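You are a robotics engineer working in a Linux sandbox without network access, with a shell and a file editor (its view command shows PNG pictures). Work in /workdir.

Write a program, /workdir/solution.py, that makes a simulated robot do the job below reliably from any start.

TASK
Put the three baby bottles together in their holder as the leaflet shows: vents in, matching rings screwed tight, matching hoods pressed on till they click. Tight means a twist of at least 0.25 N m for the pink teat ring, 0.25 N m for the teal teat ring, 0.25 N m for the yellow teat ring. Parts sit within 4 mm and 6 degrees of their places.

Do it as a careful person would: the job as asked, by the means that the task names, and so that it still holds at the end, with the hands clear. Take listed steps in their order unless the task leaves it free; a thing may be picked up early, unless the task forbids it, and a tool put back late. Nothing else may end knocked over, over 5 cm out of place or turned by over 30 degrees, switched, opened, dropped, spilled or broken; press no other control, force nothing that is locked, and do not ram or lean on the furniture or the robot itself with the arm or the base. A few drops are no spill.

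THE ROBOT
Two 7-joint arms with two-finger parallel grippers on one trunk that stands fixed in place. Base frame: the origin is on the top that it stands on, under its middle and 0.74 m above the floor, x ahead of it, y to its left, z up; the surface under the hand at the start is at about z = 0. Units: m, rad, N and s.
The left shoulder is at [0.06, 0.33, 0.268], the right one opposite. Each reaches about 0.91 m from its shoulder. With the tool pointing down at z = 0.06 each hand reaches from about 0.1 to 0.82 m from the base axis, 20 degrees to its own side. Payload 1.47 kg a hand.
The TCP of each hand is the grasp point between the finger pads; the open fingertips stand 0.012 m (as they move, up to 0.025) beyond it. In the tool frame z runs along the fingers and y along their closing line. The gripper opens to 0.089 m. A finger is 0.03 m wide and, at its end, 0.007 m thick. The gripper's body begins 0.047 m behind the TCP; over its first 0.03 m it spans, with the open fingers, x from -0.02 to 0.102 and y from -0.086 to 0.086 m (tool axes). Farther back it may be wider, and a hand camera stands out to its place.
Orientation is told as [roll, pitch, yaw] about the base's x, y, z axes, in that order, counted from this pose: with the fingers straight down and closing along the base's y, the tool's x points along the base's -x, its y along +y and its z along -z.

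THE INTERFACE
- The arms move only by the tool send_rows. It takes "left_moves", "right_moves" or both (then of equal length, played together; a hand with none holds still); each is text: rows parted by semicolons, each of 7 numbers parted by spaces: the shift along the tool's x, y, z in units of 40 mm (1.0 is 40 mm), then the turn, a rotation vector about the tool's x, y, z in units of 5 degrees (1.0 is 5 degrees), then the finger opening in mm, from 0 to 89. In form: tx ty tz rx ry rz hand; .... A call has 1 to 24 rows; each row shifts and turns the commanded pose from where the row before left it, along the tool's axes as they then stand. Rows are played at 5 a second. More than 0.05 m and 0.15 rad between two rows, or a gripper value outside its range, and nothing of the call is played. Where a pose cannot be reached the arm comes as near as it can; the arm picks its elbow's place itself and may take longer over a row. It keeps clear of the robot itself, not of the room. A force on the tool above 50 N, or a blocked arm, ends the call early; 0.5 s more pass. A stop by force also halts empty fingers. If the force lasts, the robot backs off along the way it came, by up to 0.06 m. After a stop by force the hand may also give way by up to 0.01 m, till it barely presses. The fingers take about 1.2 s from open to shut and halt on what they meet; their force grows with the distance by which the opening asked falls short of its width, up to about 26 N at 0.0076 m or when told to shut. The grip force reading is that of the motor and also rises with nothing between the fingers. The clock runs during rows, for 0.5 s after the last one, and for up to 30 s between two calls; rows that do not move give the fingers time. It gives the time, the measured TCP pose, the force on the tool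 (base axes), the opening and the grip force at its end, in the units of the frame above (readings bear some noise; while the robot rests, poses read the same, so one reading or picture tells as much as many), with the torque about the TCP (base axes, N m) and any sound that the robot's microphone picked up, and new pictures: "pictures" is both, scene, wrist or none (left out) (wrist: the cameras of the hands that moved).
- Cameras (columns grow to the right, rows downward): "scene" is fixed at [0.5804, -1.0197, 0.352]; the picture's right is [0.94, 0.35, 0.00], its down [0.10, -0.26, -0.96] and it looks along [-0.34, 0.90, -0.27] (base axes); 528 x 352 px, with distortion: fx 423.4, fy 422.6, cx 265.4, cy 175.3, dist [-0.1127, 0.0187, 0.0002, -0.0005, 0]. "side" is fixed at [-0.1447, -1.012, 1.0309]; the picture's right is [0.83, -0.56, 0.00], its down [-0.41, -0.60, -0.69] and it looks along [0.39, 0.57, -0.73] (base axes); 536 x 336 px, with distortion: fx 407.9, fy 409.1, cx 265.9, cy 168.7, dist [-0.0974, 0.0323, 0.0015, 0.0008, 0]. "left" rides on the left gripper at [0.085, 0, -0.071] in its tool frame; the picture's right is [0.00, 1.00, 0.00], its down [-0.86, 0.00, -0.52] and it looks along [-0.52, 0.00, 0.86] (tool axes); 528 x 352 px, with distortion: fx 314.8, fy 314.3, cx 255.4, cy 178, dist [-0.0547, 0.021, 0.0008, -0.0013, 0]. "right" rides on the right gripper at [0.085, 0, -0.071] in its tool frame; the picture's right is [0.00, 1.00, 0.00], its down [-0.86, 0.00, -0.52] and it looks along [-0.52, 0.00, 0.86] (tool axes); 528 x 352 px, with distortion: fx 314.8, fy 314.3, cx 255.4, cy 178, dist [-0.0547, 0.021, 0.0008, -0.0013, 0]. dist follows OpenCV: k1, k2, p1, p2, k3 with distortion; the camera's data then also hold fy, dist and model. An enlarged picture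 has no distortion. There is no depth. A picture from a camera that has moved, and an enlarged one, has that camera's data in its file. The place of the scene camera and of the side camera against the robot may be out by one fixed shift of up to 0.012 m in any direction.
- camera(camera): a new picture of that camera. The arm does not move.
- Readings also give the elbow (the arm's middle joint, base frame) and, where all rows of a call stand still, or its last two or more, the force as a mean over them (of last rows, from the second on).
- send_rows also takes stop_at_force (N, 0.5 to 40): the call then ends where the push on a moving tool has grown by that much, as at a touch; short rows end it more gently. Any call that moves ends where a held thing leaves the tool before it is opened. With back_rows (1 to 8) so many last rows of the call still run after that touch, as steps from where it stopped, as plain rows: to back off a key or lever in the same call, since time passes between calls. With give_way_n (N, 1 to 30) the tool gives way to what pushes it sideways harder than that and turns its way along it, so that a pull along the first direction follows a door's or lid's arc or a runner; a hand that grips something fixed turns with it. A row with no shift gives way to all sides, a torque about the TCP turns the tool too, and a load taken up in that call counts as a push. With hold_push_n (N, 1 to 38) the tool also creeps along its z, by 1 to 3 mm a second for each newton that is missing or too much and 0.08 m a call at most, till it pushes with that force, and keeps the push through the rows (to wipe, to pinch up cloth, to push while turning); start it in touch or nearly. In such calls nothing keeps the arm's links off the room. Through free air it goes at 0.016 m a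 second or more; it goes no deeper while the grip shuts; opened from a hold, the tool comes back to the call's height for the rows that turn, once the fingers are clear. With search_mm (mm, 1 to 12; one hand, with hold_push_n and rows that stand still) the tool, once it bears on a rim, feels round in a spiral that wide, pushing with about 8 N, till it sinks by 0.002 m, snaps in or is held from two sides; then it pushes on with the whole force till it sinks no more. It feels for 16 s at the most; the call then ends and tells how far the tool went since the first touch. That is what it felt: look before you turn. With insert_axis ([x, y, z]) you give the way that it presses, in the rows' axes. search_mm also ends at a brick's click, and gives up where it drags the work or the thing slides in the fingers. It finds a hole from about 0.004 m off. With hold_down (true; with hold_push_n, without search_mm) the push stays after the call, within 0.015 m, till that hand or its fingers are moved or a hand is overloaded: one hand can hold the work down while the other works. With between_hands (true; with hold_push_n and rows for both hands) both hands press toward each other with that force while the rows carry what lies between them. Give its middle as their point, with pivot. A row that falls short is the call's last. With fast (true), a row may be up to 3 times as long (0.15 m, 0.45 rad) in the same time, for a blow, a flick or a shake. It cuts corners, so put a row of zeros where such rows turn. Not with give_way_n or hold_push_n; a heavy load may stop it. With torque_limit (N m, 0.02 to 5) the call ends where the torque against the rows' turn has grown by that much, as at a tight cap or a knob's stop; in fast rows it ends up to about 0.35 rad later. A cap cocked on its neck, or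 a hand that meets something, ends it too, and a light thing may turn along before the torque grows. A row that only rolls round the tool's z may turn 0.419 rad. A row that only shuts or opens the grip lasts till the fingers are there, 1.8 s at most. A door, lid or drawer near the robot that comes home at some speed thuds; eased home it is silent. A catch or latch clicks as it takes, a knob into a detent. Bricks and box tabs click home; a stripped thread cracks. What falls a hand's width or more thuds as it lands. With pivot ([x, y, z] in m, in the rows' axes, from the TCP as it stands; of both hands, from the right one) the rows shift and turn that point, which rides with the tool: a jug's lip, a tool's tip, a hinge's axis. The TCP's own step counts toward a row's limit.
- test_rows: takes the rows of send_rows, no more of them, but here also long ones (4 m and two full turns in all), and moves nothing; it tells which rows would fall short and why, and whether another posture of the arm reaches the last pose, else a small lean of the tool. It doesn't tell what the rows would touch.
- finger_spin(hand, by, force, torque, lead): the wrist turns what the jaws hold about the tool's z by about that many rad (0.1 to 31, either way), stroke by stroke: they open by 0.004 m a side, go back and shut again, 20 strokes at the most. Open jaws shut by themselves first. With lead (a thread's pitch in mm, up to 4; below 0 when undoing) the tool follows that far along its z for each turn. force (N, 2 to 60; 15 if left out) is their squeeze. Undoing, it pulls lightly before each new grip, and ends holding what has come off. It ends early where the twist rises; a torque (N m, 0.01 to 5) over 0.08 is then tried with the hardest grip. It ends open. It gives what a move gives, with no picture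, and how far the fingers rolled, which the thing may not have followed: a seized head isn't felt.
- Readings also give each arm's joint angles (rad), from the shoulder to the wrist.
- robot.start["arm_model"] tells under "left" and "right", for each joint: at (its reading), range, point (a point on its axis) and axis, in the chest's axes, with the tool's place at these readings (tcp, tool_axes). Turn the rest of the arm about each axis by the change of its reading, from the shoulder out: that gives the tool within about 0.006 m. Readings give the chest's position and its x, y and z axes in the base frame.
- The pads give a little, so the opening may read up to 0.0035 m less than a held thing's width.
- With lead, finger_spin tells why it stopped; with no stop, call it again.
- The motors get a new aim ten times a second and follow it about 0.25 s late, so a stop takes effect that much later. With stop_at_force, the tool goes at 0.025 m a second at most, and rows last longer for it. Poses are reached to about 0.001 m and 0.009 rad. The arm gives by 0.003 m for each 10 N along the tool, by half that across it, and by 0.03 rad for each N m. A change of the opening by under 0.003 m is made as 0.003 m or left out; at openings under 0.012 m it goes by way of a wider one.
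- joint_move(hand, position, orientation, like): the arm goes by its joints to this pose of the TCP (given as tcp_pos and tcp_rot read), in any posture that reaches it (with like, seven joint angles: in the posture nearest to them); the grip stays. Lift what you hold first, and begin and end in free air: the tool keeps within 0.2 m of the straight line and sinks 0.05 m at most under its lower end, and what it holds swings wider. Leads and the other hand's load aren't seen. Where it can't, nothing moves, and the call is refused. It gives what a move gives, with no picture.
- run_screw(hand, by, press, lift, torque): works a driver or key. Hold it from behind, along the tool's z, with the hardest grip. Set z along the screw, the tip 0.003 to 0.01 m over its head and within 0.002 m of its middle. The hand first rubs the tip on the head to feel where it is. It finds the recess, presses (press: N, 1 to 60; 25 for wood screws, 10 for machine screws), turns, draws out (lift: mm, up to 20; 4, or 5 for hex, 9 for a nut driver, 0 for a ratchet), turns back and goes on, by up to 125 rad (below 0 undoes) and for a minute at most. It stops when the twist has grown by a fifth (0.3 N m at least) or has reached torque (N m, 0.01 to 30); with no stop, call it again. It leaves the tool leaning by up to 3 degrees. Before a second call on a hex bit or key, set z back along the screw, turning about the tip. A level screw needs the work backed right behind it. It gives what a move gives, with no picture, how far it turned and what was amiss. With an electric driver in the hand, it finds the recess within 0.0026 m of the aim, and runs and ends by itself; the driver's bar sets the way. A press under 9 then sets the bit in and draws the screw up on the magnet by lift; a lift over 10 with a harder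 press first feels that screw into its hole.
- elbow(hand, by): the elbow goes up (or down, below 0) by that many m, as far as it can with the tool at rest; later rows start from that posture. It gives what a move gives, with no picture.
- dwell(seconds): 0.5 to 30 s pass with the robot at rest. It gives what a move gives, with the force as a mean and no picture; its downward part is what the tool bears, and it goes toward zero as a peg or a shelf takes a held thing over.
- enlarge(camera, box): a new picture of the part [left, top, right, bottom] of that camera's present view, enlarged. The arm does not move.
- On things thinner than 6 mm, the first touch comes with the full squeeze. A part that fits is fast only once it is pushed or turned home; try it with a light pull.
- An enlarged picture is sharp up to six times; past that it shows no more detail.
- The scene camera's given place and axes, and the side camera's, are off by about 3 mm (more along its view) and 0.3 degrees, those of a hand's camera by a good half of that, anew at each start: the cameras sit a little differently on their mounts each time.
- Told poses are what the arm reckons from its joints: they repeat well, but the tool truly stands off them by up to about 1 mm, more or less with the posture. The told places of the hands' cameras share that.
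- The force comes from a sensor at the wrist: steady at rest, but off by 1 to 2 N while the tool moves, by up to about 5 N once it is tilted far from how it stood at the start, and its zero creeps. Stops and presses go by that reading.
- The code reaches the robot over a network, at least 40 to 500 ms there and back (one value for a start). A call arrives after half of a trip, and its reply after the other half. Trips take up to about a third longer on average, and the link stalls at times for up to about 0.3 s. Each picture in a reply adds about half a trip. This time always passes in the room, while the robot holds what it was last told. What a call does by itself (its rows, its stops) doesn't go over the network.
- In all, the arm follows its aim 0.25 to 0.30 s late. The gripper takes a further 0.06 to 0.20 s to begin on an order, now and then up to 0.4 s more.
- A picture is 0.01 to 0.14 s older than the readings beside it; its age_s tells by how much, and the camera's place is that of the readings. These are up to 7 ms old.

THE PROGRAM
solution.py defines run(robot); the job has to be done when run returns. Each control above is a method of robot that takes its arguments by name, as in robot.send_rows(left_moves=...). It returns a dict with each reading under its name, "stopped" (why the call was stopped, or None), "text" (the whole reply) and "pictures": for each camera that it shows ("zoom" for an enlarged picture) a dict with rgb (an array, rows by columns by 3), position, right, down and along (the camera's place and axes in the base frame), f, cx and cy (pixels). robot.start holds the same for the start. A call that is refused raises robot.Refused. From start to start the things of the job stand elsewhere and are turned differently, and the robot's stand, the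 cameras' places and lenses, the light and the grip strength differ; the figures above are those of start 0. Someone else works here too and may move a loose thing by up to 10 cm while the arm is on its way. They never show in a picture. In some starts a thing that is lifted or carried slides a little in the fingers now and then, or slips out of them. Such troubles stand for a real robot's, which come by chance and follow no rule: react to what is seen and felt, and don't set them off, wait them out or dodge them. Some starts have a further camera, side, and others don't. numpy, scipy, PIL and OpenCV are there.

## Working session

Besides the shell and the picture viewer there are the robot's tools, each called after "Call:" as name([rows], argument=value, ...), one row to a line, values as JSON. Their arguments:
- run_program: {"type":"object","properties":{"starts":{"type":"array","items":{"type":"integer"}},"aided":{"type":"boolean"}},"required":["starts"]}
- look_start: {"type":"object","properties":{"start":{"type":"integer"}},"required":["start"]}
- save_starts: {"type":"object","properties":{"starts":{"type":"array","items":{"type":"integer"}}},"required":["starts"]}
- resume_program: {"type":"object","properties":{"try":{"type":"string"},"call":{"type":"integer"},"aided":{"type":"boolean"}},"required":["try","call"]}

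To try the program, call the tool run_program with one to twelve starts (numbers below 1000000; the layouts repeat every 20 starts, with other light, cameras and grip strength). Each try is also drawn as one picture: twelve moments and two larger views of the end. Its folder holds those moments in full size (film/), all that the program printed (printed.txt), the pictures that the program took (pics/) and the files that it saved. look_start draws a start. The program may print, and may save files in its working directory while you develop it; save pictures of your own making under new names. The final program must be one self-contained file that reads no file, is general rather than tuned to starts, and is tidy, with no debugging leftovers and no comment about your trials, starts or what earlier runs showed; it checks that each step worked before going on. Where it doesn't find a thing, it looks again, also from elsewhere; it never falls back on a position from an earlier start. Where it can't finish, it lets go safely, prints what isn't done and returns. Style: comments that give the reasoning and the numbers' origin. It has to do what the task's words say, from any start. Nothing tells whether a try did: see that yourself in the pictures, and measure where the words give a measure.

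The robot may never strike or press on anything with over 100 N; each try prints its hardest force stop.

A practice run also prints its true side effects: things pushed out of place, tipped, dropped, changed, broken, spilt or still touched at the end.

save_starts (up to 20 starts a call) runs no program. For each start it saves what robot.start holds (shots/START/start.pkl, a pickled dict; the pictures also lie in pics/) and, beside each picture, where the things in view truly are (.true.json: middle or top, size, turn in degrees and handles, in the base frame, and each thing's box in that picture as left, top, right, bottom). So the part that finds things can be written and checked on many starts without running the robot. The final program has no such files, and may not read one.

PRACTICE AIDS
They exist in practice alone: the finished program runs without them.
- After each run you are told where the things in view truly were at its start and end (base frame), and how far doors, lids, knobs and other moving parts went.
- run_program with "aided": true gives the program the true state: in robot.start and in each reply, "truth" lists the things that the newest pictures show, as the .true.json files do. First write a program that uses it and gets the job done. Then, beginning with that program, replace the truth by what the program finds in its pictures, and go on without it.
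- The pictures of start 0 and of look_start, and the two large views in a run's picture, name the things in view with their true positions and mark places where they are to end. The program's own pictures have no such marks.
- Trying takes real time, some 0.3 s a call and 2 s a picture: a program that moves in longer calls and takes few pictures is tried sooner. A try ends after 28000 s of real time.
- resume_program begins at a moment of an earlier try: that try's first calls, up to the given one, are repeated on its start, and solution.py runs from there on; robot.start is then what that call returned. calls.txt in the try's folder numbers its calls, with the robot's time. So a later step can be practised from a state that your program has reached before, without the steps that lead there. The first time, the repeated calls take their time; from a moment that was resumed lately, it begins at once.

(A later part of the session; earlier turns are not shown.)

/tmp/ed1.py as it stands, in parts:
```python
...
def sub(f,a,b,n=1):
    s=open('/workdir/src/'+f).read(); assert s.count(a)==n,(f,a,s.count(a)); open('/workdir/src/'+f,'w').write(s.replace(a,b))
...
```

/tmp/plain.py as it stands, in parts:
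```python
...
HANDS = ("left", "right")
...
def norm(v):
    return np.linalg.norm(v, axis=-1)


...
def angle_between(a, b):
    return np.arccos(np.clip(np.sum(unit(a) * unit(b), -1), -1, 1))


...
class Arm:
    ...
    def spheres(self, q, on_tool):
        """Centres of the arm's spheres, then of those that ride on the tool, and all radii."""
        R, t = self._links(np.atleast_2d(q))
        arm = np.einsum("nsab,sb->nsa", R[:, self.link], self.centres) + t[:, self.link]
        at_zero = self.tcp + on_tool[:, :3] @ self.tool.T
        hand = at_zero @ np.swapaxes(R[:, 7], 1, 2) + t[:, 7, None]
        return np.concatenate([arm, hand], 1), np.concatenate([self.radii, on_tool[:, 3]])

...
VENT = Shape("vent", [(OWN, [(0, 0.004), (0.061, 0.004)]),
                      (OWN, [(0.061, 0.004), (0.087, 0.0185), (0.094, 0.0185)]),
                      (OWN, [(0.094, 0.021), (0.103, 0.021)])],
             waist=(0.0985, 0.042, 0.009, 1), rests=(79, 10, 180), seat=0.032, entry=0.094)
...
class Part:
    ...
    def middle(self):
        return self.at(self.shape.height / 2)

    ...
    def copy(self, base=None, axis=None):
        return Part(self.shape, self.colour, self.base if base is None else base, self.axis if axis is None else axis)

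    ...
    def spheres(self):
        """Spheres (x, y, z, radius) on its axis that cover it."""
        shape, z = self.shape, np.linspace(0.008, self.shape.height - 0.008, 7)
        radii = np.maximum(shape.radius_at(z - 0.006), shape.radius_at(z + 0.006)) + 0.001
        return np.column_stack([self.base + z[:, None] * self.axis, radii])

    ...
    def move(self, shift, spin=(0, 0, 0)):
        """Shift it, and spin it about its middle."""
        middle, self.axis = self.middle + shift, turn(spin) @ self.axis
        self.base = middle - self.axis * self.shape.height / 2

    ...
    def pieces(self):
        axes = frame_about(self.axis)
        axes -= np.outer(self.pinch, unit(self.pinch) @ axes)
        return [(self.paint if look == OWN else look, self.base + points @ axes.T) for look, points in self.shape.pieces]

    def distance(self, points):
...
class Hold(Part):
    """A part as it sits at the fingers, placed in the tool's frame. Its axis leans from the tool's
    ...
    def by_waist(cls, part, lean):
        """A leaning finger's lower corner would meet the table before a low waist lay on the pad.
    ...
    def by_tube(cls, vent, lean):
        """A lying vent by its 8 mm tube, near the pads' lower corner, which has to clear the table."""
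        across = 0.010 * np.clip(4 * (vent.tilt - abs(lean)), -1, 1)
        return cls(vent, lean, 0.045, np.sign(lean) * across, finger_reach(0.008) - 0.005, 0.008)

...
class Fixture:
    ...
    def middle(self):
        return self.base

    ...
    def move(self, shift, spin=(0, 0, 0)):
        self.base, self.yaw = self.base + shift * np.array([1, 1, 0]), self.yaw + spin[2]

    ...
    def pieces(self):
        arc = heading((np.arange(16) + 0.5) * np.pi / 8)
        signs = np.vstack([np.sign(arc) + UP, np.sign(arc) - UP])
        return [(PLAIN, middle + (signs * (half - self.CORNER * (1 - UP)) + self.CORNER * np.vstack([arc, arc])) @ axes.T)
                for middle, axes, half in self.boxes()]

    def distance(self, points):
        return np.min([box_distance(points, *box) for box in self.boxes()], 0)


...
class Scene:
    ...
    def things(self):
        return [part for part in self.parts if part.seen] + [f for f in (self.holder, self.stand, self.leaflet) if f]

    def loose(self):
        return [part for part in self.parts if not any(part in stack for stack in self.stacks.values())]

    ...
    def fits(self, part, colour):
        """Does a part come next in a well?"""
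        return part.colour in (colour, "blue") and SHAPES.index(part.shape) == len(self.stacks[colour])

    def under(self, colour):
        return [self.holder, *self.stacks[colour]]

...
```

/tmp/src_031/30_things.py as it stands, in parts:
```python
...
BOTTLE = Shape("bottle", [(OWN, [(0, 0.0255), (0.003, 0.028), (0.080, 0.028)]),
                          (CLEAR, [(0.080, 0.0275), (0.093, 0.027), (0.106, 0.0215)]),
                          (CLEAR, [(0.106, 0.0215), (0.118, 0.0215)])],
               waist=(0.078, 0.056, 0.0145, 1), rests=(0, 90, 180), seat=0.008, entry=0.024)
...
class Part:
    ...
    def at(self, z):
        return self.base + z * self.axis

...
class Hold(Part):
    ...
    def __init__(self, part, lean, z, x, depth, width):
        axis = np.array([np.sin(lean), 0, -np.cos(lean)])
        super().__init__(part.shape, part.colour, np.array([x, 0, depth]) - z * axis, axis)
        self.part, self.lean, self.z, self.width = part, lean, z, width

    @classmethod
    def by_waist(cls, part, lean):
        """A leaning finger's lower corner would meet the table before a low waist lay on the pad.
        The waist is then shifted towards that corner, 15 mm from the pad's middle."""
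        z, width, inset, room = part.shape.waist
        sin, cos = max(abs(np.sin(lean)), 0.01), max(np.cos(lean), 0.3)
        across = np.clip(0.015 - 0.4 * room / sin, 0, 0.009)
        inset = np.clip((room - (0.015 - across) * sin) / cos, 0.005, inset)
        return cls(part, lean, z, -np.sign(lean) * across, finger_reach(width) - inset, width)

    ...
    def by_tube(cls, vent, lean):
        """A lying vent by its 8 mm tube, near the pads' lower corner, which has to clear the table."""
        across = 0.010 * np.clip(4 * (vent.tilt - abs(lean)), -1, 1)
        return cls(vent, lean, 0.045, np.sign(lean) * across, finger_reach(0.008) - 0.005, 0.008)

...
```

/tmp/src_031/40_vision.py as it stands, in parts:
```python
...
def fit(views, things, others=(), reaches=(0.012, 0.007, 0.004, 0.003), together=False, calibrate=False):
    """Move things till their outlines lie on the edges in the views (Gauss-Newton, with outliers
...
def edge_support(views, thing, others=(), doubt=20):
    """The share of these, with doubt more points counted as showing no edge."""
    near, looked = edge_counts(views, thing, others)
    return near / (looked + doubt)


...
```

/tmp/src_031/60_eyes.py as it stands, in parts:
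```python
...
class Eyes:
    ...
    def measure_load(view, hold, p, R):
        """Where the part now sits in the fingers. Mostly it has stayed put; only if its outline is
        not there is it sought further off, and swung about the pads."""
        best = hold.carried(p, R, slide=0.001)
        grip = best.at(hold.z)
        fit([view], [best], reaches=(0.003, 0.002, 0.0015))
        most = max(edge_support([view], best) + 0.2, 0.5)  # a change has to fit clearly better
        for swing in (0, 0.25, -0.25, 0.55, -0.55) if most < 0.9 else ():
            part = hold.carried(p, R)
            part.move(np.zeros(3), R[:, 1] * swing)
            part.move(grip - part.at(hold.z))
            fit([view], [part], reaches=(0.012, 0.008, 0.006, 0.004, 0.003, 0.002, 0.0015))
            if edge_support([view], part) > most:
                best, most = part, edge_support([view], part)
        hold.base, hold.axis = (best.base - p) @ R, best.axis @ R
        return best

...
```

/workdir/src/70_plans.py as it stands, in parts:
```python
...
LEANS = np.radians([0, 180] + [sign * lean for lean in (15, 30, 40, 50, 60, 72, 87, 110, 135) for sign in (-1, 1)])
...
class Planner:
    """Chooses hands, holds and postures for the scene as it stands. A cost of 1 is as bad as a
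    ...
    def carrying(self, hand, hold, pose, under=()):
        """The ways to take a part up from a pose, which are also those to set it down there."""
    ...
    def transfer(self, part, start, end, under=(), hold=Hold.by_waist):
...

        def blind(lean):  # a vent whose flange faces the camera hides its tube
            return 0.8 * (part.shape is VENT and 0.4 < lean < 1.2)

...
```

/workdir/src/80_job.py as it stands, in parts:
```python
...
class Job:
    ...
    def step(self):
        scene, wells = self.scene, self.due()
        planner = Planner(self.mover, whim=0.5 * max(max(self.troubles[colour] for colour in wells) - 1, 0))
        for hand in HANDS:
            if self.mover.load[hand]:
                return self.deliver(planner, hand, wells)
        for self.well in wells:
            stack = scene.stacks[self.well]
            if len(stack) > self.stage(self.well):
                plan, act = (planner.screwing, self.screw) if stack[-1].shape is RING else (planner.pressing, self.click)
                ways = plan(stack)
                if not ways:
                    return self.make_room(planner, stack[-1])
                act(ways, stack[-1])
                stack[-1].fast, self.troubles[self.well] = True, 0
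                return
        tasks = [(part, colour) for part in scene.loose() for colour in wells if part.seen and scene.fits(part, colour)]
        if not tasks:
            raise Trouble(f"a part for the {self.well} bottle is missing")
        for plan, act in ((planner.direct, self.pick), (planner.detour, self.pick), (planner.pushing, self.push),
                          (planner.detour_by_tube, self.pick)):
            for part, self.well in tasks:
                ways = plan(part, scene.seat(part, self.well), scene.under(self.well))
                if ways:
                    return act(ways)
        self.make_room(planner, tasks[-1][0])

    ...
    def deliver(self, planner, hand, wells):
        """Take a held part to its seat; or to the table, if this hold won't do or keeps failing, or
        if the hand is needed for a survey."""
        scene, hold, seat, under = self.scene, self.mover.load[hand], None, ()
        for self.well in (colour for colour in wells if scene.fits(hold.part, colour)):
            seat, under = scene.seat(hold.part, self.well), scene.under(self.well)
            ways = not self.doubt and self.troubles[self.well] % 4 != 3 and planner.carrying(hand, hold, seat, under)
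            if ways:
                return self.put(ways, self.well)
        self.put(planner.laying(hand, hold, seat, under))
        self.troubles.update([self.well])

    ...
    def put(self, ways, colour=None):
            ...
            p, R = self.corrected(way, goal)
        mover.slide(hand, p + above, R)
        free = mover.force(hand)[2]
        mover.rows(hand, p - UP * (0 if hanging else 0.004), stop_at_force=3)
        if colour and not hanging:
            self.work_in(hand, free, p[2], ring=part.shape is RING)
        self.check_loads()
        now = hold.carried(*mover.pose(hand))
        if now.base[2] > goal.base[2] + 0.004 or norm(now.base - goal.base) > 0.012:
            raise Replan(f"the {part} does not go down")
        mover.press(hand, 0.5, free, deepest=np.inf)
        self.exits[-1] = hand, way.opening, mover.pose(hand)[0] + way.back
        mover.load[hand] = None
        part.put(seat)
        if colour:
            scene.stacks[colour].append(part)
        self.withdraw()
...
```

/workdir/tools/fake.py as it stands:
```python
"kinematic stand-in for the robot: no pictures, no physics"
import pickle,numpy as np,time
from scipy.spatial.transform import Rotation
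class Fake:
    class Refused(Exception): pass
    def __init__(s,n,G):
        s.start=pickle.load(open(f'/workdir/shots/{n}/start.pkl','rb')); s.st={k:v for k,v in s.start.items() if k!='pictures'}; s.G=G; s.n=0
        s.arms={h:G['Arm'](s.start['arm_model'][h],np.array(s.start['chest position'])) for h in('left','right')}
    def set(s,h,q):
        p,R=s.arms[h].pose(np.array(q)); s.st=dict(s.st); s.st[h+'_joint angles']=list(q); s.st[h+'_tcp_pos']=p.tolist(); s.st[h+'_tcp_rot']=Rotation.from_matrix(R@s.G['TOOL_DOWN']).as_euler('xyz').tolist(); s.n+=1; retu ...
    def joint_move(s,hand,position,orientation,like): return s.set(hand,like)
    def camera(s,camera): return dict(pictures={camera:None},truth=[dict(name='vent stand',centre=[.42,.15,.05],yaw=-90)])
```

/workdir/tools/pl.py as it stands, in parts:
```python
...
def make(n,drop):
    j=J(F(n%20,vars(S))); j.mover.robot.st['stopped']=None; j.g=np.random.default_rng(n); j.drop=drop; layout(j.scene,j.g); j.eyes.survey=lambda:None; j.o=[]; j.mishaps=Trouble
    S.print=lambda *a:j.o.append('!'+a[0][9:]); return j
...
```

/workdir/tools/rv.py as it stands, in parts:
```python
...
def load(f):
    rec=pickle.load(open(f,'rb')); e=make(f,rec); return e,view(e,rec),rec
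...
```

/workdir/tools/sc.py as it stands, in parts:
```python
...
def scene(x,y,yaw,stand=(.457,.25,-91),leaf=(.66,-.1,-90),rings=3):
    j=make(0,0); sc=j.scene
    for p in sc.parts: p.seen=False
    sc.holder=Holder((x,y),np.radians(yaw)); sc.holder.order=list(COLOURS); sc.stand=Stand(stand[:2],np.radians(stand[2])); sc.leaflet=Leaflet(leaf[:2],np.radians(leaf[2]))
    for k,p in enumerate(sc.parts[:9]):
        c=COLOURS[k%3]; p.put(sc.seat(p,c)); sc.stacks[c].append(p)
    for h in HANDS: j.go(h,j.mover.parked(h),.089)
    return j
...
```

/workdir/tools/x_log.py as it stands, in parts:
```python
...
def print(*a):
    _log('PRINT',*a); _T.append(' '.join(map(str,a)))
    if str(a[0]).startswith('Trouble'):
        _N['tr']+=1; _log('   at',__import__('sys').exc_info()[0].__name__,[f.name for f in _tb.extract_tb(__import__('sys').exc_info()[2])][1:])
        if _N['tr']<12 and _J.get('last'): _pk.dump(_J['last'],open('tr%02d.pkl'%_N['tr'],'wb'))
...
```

```bash
cd /workdir && cat > tools/top.py <<'E'
"plan view of a scene, and a kinematic job from a logged scene"
import sys; sys.path.insert(0,'/workdir/tools'); sys.path.insert(0,'/tmp')
from pl import *
import pickle
np.set_printoptions(precision=3,suppress=True,linewidth=200)
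def set_scene(sc,sn):
    for p,(b,a,s,r,f) in zip(sc.parts,sn['parts']): p.base,p.axis,p.seen,p.resting,p.fast=b.copy(),a.copy(),s,r,f
    sc.holder,sc.stand,sc.leaflet=[x and K(*x) for x,K in zip(sn['fix'],(Holder,Stand,Leaflet))]
    if sc.holder: sc.holder.order=sn['order']
    sc.stacks={c:[sc.parts[i] for i in s] for c,s in sn['stacks'].items()}
def job(sn,n=0):
    j=make(n,0); set_scene(j.scene,sn); return j
COL={5:0,2:(170,170,170),3:(220,220,220),6:(255,100,160),7:(0,200,180),8:(255,210,0),9:(80,150,255)}
def top(sc,K=600):
    im=np.full((int(.95*K),int(1.4*K),3),(60,110,60),np.uint8); px=lambda P:np.column_stack([(.7-P[:,1])*K,(.8-P[:,0])*K])
    for t in sorted(sc.things()+[sc.mast],key=lambda t:isinstance(t,Part)):
        for look,P in t.pieces()[:2 if t is sc.mast else 9]:
            h=cv2.convexHull(px(P).astype(np.int32)); cv2.fillConvexPoly(im,h,COL[look]); cv2.polylines(im,[h],True,(0,0,0))
    for y in(.33,-.33): cv2.circle(im,tuple(px(np.array([[.06,y,0]]))[0].astype(int).tolist()),int(.06*K),(255,255,255),-1)
    return im
def save(ims,n=2):
    while len(ims)%n: ims.append(ims[0]*0)
    cv2.imwrite('/workdir/out/top.png',np.vstack([np.hstack(ims[i:i+n]) for i in range(0,len(ims),n)])[...,::-1])
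E
cat > /tmp/a.py <<'E'
import sys; sys.path.insert(0,'/workdir/tools')
from top import *
ims=[]
for f,k in (('sv02','post'),('tr02','scene')):
    j=job(pickle.load(open(f'runs/031_start15/{f}.pkl','rb'))[k]); ims.append(top(j.scene))
    sc=j.scene; v=[p for p in sc.loose() if p.shape is VENT][0]; print(v.middle,v.axis,np.degrees(v.tilt)); P=Planner(j.mover)
    seat=sc.seat(v,'yellow')
    for hand in HANDS:
        print(hand,[(round(np.degrees(l)),*[round(float(w[0].cost),1) if w else None for w in (P.carrying(hand,Hold.by_waist(v,l),v),P.carrying(hand,Hold.by_tube(v,l),v),P.carrying(hand,Hold.by_waist(v,l),seat,sc.under('yellow')))]) for l in sorted(LEANS)])
save(ims)
E
python3 /tmp/a.py; grep -v "    rows" runs/031_start15/log.txt | awk '$1>150 && $1<292' | grep -v "load\|  err\|approach\|look" | cut -c1-170
```

```text
[0.328 0.313 0.012] [-0.59  -0.79   0.169] 80.2905345302743
left [(-135, None, None, None), (-110, None, None, None), (-87, None, None, 2.4), (-72, None, None, 1.7), (-60, None, None, 1.2), (-50, None, None, 0.8), (-40, None, None, 0.6), (-30, None, None, 0.3), (-15, None, None, 0.1), (0, None, None, 0.1), (15, None, None, 0.2), (30, None, None, 0.4), (40, None, None, 0.7), (50, None, None, 0.9), (60, None, None, 1.3), (72, None, None, 1.9), (87, None, None, 2.6), (110, None, None, None), (135, None, None, None), (180, None, None, None)]
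right [(-135, None, None, None), (-110, None, None, None), (-87, None, None, 2.5), (-72, None, None, 1.8), (-60, None, None, 1.3), (-50, None, None, 0.9), (-40, None, None, 0.7), (-30, None, None, 0.4), (-15, None, None, 0.2), (0, None, None, 0.2), (15, None, None, 0.2), (30, None, None, 0.5), (40, None, None, 0.8), (50, None, None, 1.0), (60, None, None, 1.4), (72, None, None, 1.9), (87, None, None, 2.7), (110, None, None, None), (135, None, None, None), (180, None, None, None)]
[0.309 0.271 0.014] [-0.553 -0.821  0.144] 81.69310507743184
left [(-135, None, None, None), (-110, None, None, None), (-87, None, None, 2.4), (-72, None, None, 1.7), (-60, None, None, 1.2), (-50, None, None, 0.8), (-40, None, None, 0.6), (-30, None, None, 0.3), (-15, None, None, 0.1), (0, None, None, 0.1), (15, None, None, 0.2), (30, None, None, 0.4), (40, None, None, 0.7), (50, None, None, 0.9), (60, None, None, 1.3), (72, None, None, 1.9), (87, None, None, 2.6), (110, None, None, None), (135, None, None, None), (180, None, None, None)]
right [(-135, None, None, None), (-110, None, None, None), (-87, None, None, 2.5), (-72, None, None, 1.8), (-60, None, None, 1.3), (-50, None, None, 0.9), (-40, None, None, 0.7), (-30, None, None, 0.4), (-15, None, None, 0.2), (0, None, None, 0.2), (15, None, None, 0.2), (30, None, None, 0.5), (40, None, None, 0.8), (50, None, None, 1.0), (60, None, None, 1.4), (72, None, None, 1.9), (87, None, None, 2.7), (110, None, None, None), (135, None, None, None), (180, None, None, None)]
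 158.7    16 #102 pick left blue vent lean -40 cost 0.7 at [ 0.3399 -0.1519  0.0326] 
 175.8    16 #112 put left blue vent lean -40 cost 0.6 at [ 0.1337 -0.1228  0.1563] pink
 194.8    17 #126 pick left blue vent lean -50 cost 0.5 at [ 0.3223 -0.0464  0.0338] 
 211.4    17 #137 put left blue vent lean -50 cost 0.8 at [ 0.1404 -0.0467  0.1553] teal
 228.7    19 #151 push left blue vent lean -110 cost 2.1 at [0.3415 0.3634 0.0386] 
 246.9    19 #162 survey
 291.5    22 #184   surveyed 10 unseen [] {'pink': 2, 'teal': 2, 'yellow': 1} ['pink', 'teal', 'yellow']
 291.5    24 #184 push left blue vent lean -110 cost 2.8 at [0.3217 0.3461 0.0331] 
```

View /workdir/out/top.png

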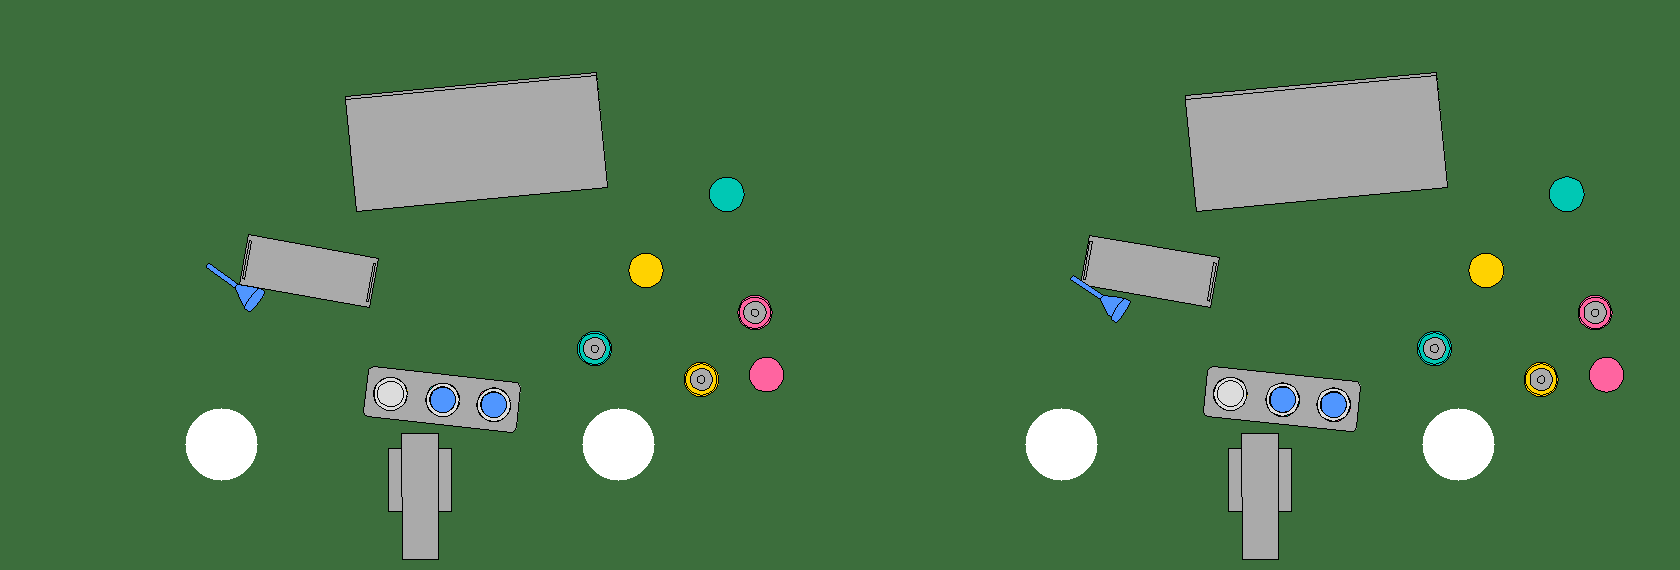

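```bash
cd /workdir && awk '($1>236 && $1<247) || ($1>317 && $1<327)|| ($1>389 && $1<399)' runs/031_start15/log.txt | cut -c1-230; cat > /tmp/a.py <<'E'
import sys; sys.path.insert(0,'/workdir/tools')
from top import *
j=job(pickle.load(open(f'runs/031_start15/sv02.pkl','rb'))['post'])
sc=j.scene; v=[p for p in sc.loose() if p.shape is VENT][0]; v.move(np.array([.341,.334,v.middle[2]])-v.middle); print(v.middle,v.axis,np.degrees(v.tilt)); P=Planner(j.mover)
print('gap',(sc.distance(v.spheres()[:,:3],[v])-v.spheres()[:,3]))
for hand in HANDS:
    print(hand,[(round(np.degrees(l)),*[round(float(w[0].cost),1) if w else None for w in (P.carrying(hand,Hold.by_waist(v,l),v),P.carrying(hand,Hold.by_tube(v,l),v))]) for l in sorted(LEANS)])
E
python3 /tmp/a.py; grep -h "push " runs/0[23]*/log.txt | cut -c1-120
```

```text
 236.1    19 #155    look 26 blue vent moved [-1.3 -2.3  0.3] ev 0.97/0.97 edge 99/100 err [-1.7 -2.6 -0.4] tilt 80/79
 236.1    19 #156     rows l 4  [0.3346, 0.4042, 0.0869] F [-0.6, -0.1, 0.0] Tz 0.05 op 0.0116  
 237.7    19 #157    look 27 blue vent moved [-0.2  0.1  0.6] ev 0.75/0.96 edge 88/94 err [-1.9 -2.5  0.3] tilt 79/79
 237.7    19 #158     rows l 1  [0.3361, 0.4014, 0.0841] F [-0.6, -0.1, 0.2] Tz 0.05 op 0.0116  
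 238.7    19 #159     rows l 3 {'stop_at_force': 5} [0.34, 0.3612, 0.0391] F [-0.5, 0.2, 0.1] Tz 0.04 op 0.0116  
 241.7    19 #160     rows l 3 {'stop_at_force': 4} [0.3135, 0.3279, 0.0395] F [-0.6, -0.1, 0.0] Tz 0.04 op 0.0116 stopped in row 3 (left hand): the force on the tool changed by as much as was asked; the commanded pose now lies on
 244.4    19 #161     rows l 1  [0.3205, 0.3362, 0.0492] F [-0.3, -0.1, -0.1] Tz 0.01 op 0.0116  
 245.3    19 #162     rows l 5  [0.3211, 0.3363, 0.1592] F [-0.2, -0.1, 0.2] Tz 0.0 op 0.0116  
 246.9    19 #162 survey
 317.2    28 #200    look 31 blue vent moved [-0.4 -1.7  1.4] ev 0.72/0.96 edge 80/87 err [-2.6 -6.1 -0.8] tilt 78/80
 317.2    28 #201     rows l 1  [0.3068, 0.3873, 0.0672] F [-0.6, 0.1, -0.3] Tz 0.05 op 0.0116  
 318.2    28 #202     rows l 3 {'stop_at_force': 5} [0.3209, 0.3404, 0.0322] F [-0.9, 0.1, 0.0] Tz 0.07 op 0.0116  
 321.2    28 #203     rows l 3 {'stop_at_force': 4} [0.2924, 0.3033, 0.0328] F [-0.8, -0.2, -0.4] Tz 0.07 op 0.0116 stopped in row 3 (left hand): the force on the tool changed by as much as was asked; the commanded pose now lies o
 324.1    28 #204     rows l 1  [0.2981, 0.3116, 0.0418] F [-0.9, -0.1, -0.2] Tz 0.09 op 0.0116  
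 324.9    28 #205     rows l 5  [0.2975, 0.3114, 0.1515] F [-0.7, 0.1, -0.4] Tz 0.04 op 0.0116  
 326.5    28 #205 survey
 389.8    33 #237    look 33 blue vent moved [ 0.9 -0.6 -0.5] ev 0.99/0.98 edge 150/150 err [ 1.5 -1.  -1.4] tilt 80/80
 389.8    33 #238     rows l 1  [0.2965, 0.3651, 0.0686] F [-1.2, 0.2, 0.1] Tz 0.11 op 0.0116  
 390.8    33 #239     rows l 3 {'stop_at_force': 5} [0.3136, 0.32, 0.032] F [-1.4, 0.1, 0.1] Tz 0.13 op 0.0116  
 393.8    33 #240     rows l 3 {'stop_at_force': 4} [0.2909, 0.2879, 0.0332] F [-1.3, 0.4, 0.6] Tz 0.11 op 0.0116 stopped in row 3 (left hand): the force on the tool changed by as much as was asked; the commanded pose now lies on 
 396.4    33 #241     rows l 1  [0.2967, 0.2955, 0.0418] F [-1.4, -0.2, -0.2] Tz 0.13 op 0.0116  
 397.3    33 #242     rows l 5  [0.2965, 0.2957, 0.1518] F [-1.4, 0.5, 0.1] Tz 0.11 op 0.0116  
 398.9    33 #242 survey
[0.341 0.334 0.012] [-0.59  -0.79   0.169] 80.2905345302743
gap [ 0.069  0.056  0.043  0.031  0.014 -0.002 -0.003]
left [(-135, None, None), (-110, None, 0.5), (-87, None, 0.9), (-72, None, None), (-60, None, None), (-50, None, None), (-40, None, None), (-30, None, None), (-15, None, None), (0, None, None), (15, None, None), (30, None, None), (40, None, None), (50, None, None), (60, None, None), (72, None, None), (87, None, 0.9), (110, None, 1.0), (135, None, 1.3), (180, None, None)]
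right [(-135, None, None), (-110, None, None), (-87, None, None), (-72, None, None), (-60, None, None), (-50, None, None), (-40, None, None), (-30, None, None), (-15, None, None), (0, None, None), (15, None, None), (30, None, None), (40, None, None), (50, None, None), (60, None, None), (72, None, None), (87, None, None), (110, None, None), (135, None, None), (180, None, None)]
 243.6    21 #153 push right blue vent lean 72 cost 2.5 at [ 0.3843 -0.0136  0.0379] 
 306.8    25 #188 push left blue vent lean 72 cost 2.4 at [ 0.3902 -0.0054  0.0429] 
 373.4    30 #221 push left blue vent lean 72 cost 2.5 at [ 0.3985 -0.0057  0.0444] 
 444.6    36 #257 push right blue vent lean 72 cost 2.4 at [ 0.409  -0.0127  0.0385] 
 222.4    20 #148 push left blue vent lean -110 cost 2.1 at [0.3415 0.3634 0.0384] 
 285.6    25 #181 push left blue vent lean -110 cost 2.8 at [0.3201 0.3471 0.0338] 
 355.5    33 #216 push left blue vent lean -110 cost 3.3 at [0.3115 0.3265 0.0333] 
 430.0    39 #251 push left blue vent lean -110 cost 3.6 at [0.2987 0.307  0.0346] 
 511.5    46 #290 push left blue vent lean 87 cost 3.5 at [0.2826 0.2734 0.0428] 
 588.2    52 #327 push left blue vent lean -87 cost 3.3 at [0.2768 0.2627 0.0433] 
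 660.3    59 #364 push left blue vent lean -87 cost 2.9 at [0.2769 0.2629 0.0429] 
 731.5    66 #401 push left blue vent lean 110 cost 3.2 at [0.285  0.2731 0.0411] 
 204.4    19 #130 push right blue vent lean -87 cost 1.0 at [0.2467 0.0058 0.0632] 
 318.8    25 #192 push left blue vent lean -72 cost 2.6 at [0.4419 0.3237 0.0377] 
 376.7    26 #195 push right blue vent lean 87 cost 1.6 at [0.5169 0.0324 0.059 ] 
 219.1    19 #140 push right blue vent lean 72 cost 2.6 at [ 0.3847 -0.0137  0.0384] 
 281.4    23 #173 push right blue vent lean 72 cost 2.5 at [ 0.391  -0.0125  0.0378] 
 354.8    28 #209 push left blue vent lean 72 cost 2.8 at [ 0.3982 -0.0043  0.0441] 
 421.9    33 #242 push right blue vent lean 72 cost 3.3 at [ 0.4083 -0.0111  0.0377] 
 489.0    39 #275 push left blue vent lean 72 cost 2.7 at [ 0.4165 -0.0037  0.0434] 
 254.3    21 #148 push left blue vent lean -87 cost 1.5 at [0.4882 0.4124 0.0416] 
 317.5    25 #181 push left blue vent lean -87 cost 1.5 at [0.4694 0.4152 0.0451] 
 228.7    19 #151 push left blue vent lean -110 cost 2.1 at [0.3415 0.3634 0.0386] 
 291.5    24 #184 push left blue vent lean -110 cost 2.8 at [0.3217 0.3461 0.0331] 
 309.4    28 #194 push left blue vent lean -110 cost 2.9 at [0.3219 0.3391 0.031 ] 
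 371.7    33 #227 push left blue vent lean 110 cost 4.7 at [0.3119 0.3211 0.0336] 
 450.0    38 #267 push left blue vent lean -110 cost 4.0 at [0.3019 0.3043 0.0359] 
 276.5    17 #147 push left blue vent lean 87 cost 1.6 at [0.517  0.0322 0.0598] 
```

```bash
cd /workdir && cat > /tmp/ed2.py <<'E'
import sys; sys.path.insert(0,'/tmp')
from ed1 import sub
T='30_things.py'; V='40_vision.py'; E='60_eyes.py'; P='70_plans.py'; J='80_job.py'
# holds
sub(T,'''        self.part, self.lean, self.z, self.width = part, lean, z, width
''','''        self.part, self.lean, self.z, self.width = part, lean, z, width
        self.tries = 0  # how often it has been on its way to be set down
''')
sub(T,'''        z, width, inset, room = part.shape.waist
''','''        z, width, inset, room = part.shape.waist
        if part.shape is BOTTLE and abs(lean) > np.pi / 2:  # from its foot's end, its waist is out of reach
            z = 0.03
''')
sub(T,'''        """A lying vent by its 8 mm tube, near the pads' lower corner, which has to clear the table."""
        across = 0.010 * np.clip(4 * (vent.tilt - abs(lean)), -1, 1)''','''        """A vent by its 8 mm tube, near the pads' corner that has to clear the table when it lies."""
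        across = 0.010 * np.clip(4 * (VENT.rests[0] - abs(lean)), -1, 1)''')
# load
sub(E,'''        """Where the part now sits in the fingers. Mostly it has stayed put; only if its outline is
        not there is it sought further off, and swung about the pads."""''','''        """Where the part now sits in the fingers. Mostly it has stayed put; only if its outline is
        not there is it sought further off, and swung about the pads. A round face shows the same
        ellipse at two slants, so the further it is to have swung, the better that has to fit."""''')
sub(E,'''        grip = best.at(hold.z)
''','''        grip, axis = best.at(hold.z), best.axis
''')
sub(E,'''max(edge_support([view], best) + 0.2, 0.5)  # a change has to fit clearly better''','''max(edge_support([view], best) + 0.15, 0.45)''')
sub(E,'''            if edge_support([view], part) > most:
                best, most = part, edge_support([view], part)
''','''            support = edge_support([view], part) - 0.7 * angle_between(part.axis, axis)
            if support > most:
                best, most = part, support
''')
sub(P,'''        def blind(lean):  # a vent whose flange faces the camera hides its tube
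            return 0.8 * (part.shape is VENT and 0.4 < lean < 1.2)''','''        def blind(lean):  # a vent whose flange faces the camera hides its tube
            return 0.8 * (part.shape is VENT and 0.4 < lean < 1.3)''')
sub(J,'''        for self.well in (colour for colour in wells if scene.fits(hold.part, colour)):
            seat, under = scene.seat(hold.part, self.well), scene.under(self.well)
            ways = not self.doubt and self.troubles[self.well] % 4 != 3 and planner.carrying(hand, hold, seat, under)''',
'''        hold.tries += 1
        for self.well in (colour for colour in wells if scene.fits(hold.part, colour)):
            seat, under = scene.seat(hold.part, self.well), scene.under(self.well)
            ways = not self.doubt and hold.tries <= 3 and planner.carrying(hand, hold, seat, under)''')
sub(J,'''        if now.base[2] > goal.base[2] + 0.004 or norm(now.base - goal.base) > 0.012:''',
'''        if colour and (now.base[2] > goal.base[2] + 0.004 or norm(now.base - goal.base) > 0.012):''')
sub(J,'''        for plan, act in ((planner.direct, self.pick), (planner.detour, self.pick), (planner.pushing, self.push),
                          (planner.detour_by_tube, self.pick)):''','''        for plan, act in ((planner.direct, self.pick), (planner.detour, self.pick), (planner.detour_by_tube, self.pick),
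                          (planner.pushing, self.push)):''')
E
python3 /tmp/ed2.py; grep -n "def pushing" -A16 src/70_plans.py | head -3; grep -h "push " -A7 runs/030_start12/log.txt runs/031_start*/log.txt | grep -v "approach" | grep -A7 "push .*lean 87 cost 1.6" | cut -c1-170 | head -40
```

```text
205:    def pushing(self, part, seat, under):
206-        """Ways to slide a part that lies against something out along its length, with the shut
207-        fingertips behind one end (or on a vent's cone), 12 mm above its axis."""
 276.5    17 #147 push left blue vent lean 87 cost 1.6 at [0.517  0.0322 0.0598] 
 276.5    17 #148     rows l 1  [0.3301, -0.12, 0.2094] F [3.3, 2.8, 2.3] Tz 0.18 op 0.0116  
 285.1    17 #151     rows l 1  [0.4939, 0.0414, 0.168] F [-0.6, -1.0, 0.2] Tz 0.05 op 0.0116  
 286.2    17 #152    look 26 blue vent moved [-0.5 -0.1  0. ] ev 0.93/0.97 edge 82/71 err [ 0.  -0.9 -0.9] tilt 79/80
 286.2    17 #153     rows l 2  [0.4979, 0.0382, 0.1248] F [-0.7, -1.1, -0.1] Tz 0.04 op 0.0116  
 288.1    17 #154    look 27 blue vent moved [-0.2  1.4  1.1] ev 0.76/0.95 edge 77/76 err [-0.2  0.5  0.2] tilt 78/80
 288.1    17 #155     rows l 1  [0.4978, 0.0364, 0.1215] F [-0.5, -1.2, 0.2] Tz 0.05 op 0.0116  
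```

```bash
cd /workdir && f=$(grep -l "push left blue vent lean 87 cost 1.6" runs/031*/log.txt); echo $f; awk '$1>288 && $1<420' $f | grep -v "  err\|load" | cut -c1-170 | head -24
```

```text
runs/031_start5/log.txt
 288.1    17 #154    look 27 blue vent moved [-0.2  1.4  1.1] ev 0.76/0.95 edge 77/76 err [-0.2  0.5  0.2] tilt 78/80
 288.1    17 #155     rows l 1  [0.4978, 0.0364, 0.1215] F [-0.5, -1.2, 0.2] Tz 0.05 op 0.0116  
 289.9    17 #156     rows l 3 {'stop_at_force': 5} [0.5144, 0.0322, 0.0643] F [-0.7, -1.1, 0.1] Tz 0.07 op 0.0116  
 293.2    17 #157     rows l 3 {'stop_at_force': 4} [0.4951, 0.0111, 0.0637] F [-0.9, -1.0, 0.0] Tz 0.05 op 0.0116 stopped in row 2 (left hand): the force on the tool cha
 295.7    17 #158     rows l 1  [0.5021, 0.019, 0.0741] F [-0.4, -1.2, 0.2] Tz 0.05 op 0.0116  
 296.9    17 #159     rows l 5  [0.5019, 0.0195, 0.1838] F [-0.4, -1.0, -0.3] Tz 0.04 op 0.0116  
 298.8    17 #159 survey
 349.1    20 #181   surveyed 10 unseen [] {'pink': 2, 'teal': 2, 'yellow': 1} ['yellow', 'teal', 'pink']
 349.1    22 #181 pick left blue vent lean -72 cost 0.8 at [ 0.4911 -0.0067  0.034 ] 
 360.4    22 #184     rows l 1  [0.1424, 0.6958, 0.347] F [0.2, -0.3, 0.0] Tz -0.01 op 0.0616  
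 368.3    22 #186 approach left blue vent lean -72 cost 0.8 at [ 0.4911 -0.0067  0.034 ]
 368.3    22 #187     rows l 1  [0.4829, 0.0209, 0.1701] F [0.1, -1.0, 0.0] Tz -0.01 op 0.0616  
 370.3    22 #188    look 28 blue vent moved [-0.5  0.2  1.2] ev 0.76/0.97 edge 106/108 err [ 0.  -0.1 -0.2] tilt 79/80
 370.3    22 #189     rows l 3  [0.4849, 0.0114, 0.0985] F [-0.1, -1.0, 0.5] Tz 0.0 op 0.0616  
 372.4    22 #190    look 29 blue vent moved [ 0.1 -0.1  0.2] ev 0.74/0.97 edge 149/149 err [ 0.1 -0.2  0.1] tilt 79/80
 372.4    22 #191     rows l 1  [0.4847, 0.0089, 0.0933] F [0.0, -1.0, 0.0] Tz -0.01 op 0.0616  
 374.1    22 #192     rows l 3 {'stop_at_force': 5} [0.4903, -0.0068, 0.0354] F [0.1, -0.8, 0.1] Tz -0.01 op 0.0616  
 377.4    22 #193     rows l 1  [0.4903, -0.0067, 0.0358] F [0.0, -0.9, 0.3] Tz -0.01 op 0.0404  
 379.7    22 #194     rows l 6  [0.4899, -0.006, 0.1788] F [0.1, -0.9, 0.0] Tz -0.02 op 0.0404  
 381.8    23 #194 put left blue vent lean -72 cost 1.8 at [ 0.2593 -0.2288  0.1508] yellow
 390.3    23 #199     rows l 1  [0.2592, -0.2287, 0.2951] F [3.8, 3.1, 2.4] Tz 0.23 op 0.0404  
 391.4    23 #200    look 30 yellow bottle moved [0. 0. 0.] ev 0.00/0.00 edge 0/0 err [-0.1  0.3  0. ] tilt 0/0
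 391.4    23 #201     rows l 2  [0.2629, -0.2281, 0.2566] F [4.1, 3.3, 3.0] Tz 0.23 op 0.0404  
 393.2    23 #202    look 31 yellow bottle moved [0. 0. 0.] ev 0.00/0.00 edge 0/0 err [-0.1  0.3  0. ] tilt 0/0
```

```bash
cd /workdir; wc -l src/*.py; cat tools/build.sh; ls runs | tail -20; ls tools
```

```text
    68 src/10_geometry.py
   179 src/20_arms.py
   254 src/30_things.py
   386 src/40_vision.py
   309 src/50_motion.py
   259 src/60_eyes.py
   274 src/70_plans.py
   346 src/80_job.py
  2075 total
#!/bin/bash
cd /workdir; cat src/[0-9]*.py "$@" > solution.py
028_start4
029_start12
030_start0
030_start12
030_start3
030_start6
030_start7
030_start9
031_start1
031_start10
031_start11
031_start13
031_start14
031_start15
031_start17
031_start18
031_start2
031_start4
031_start5
031_start8
base0.py
bias.py
build.sh
cat.py
ds.py
ev.py
evall.sh
exp.sh
fake.py
kin0.py
lay.py
lf.py
mont.py
ovl_arm.py
pl.py
rv.py
sc.py
scmap.py
summ.py
top.py
tw.py
x_dbg.py
x_hold.py
x_hood.py
x_log.py
x_model0.py
x_probe.py
x_survey.py
x_tight.py
```

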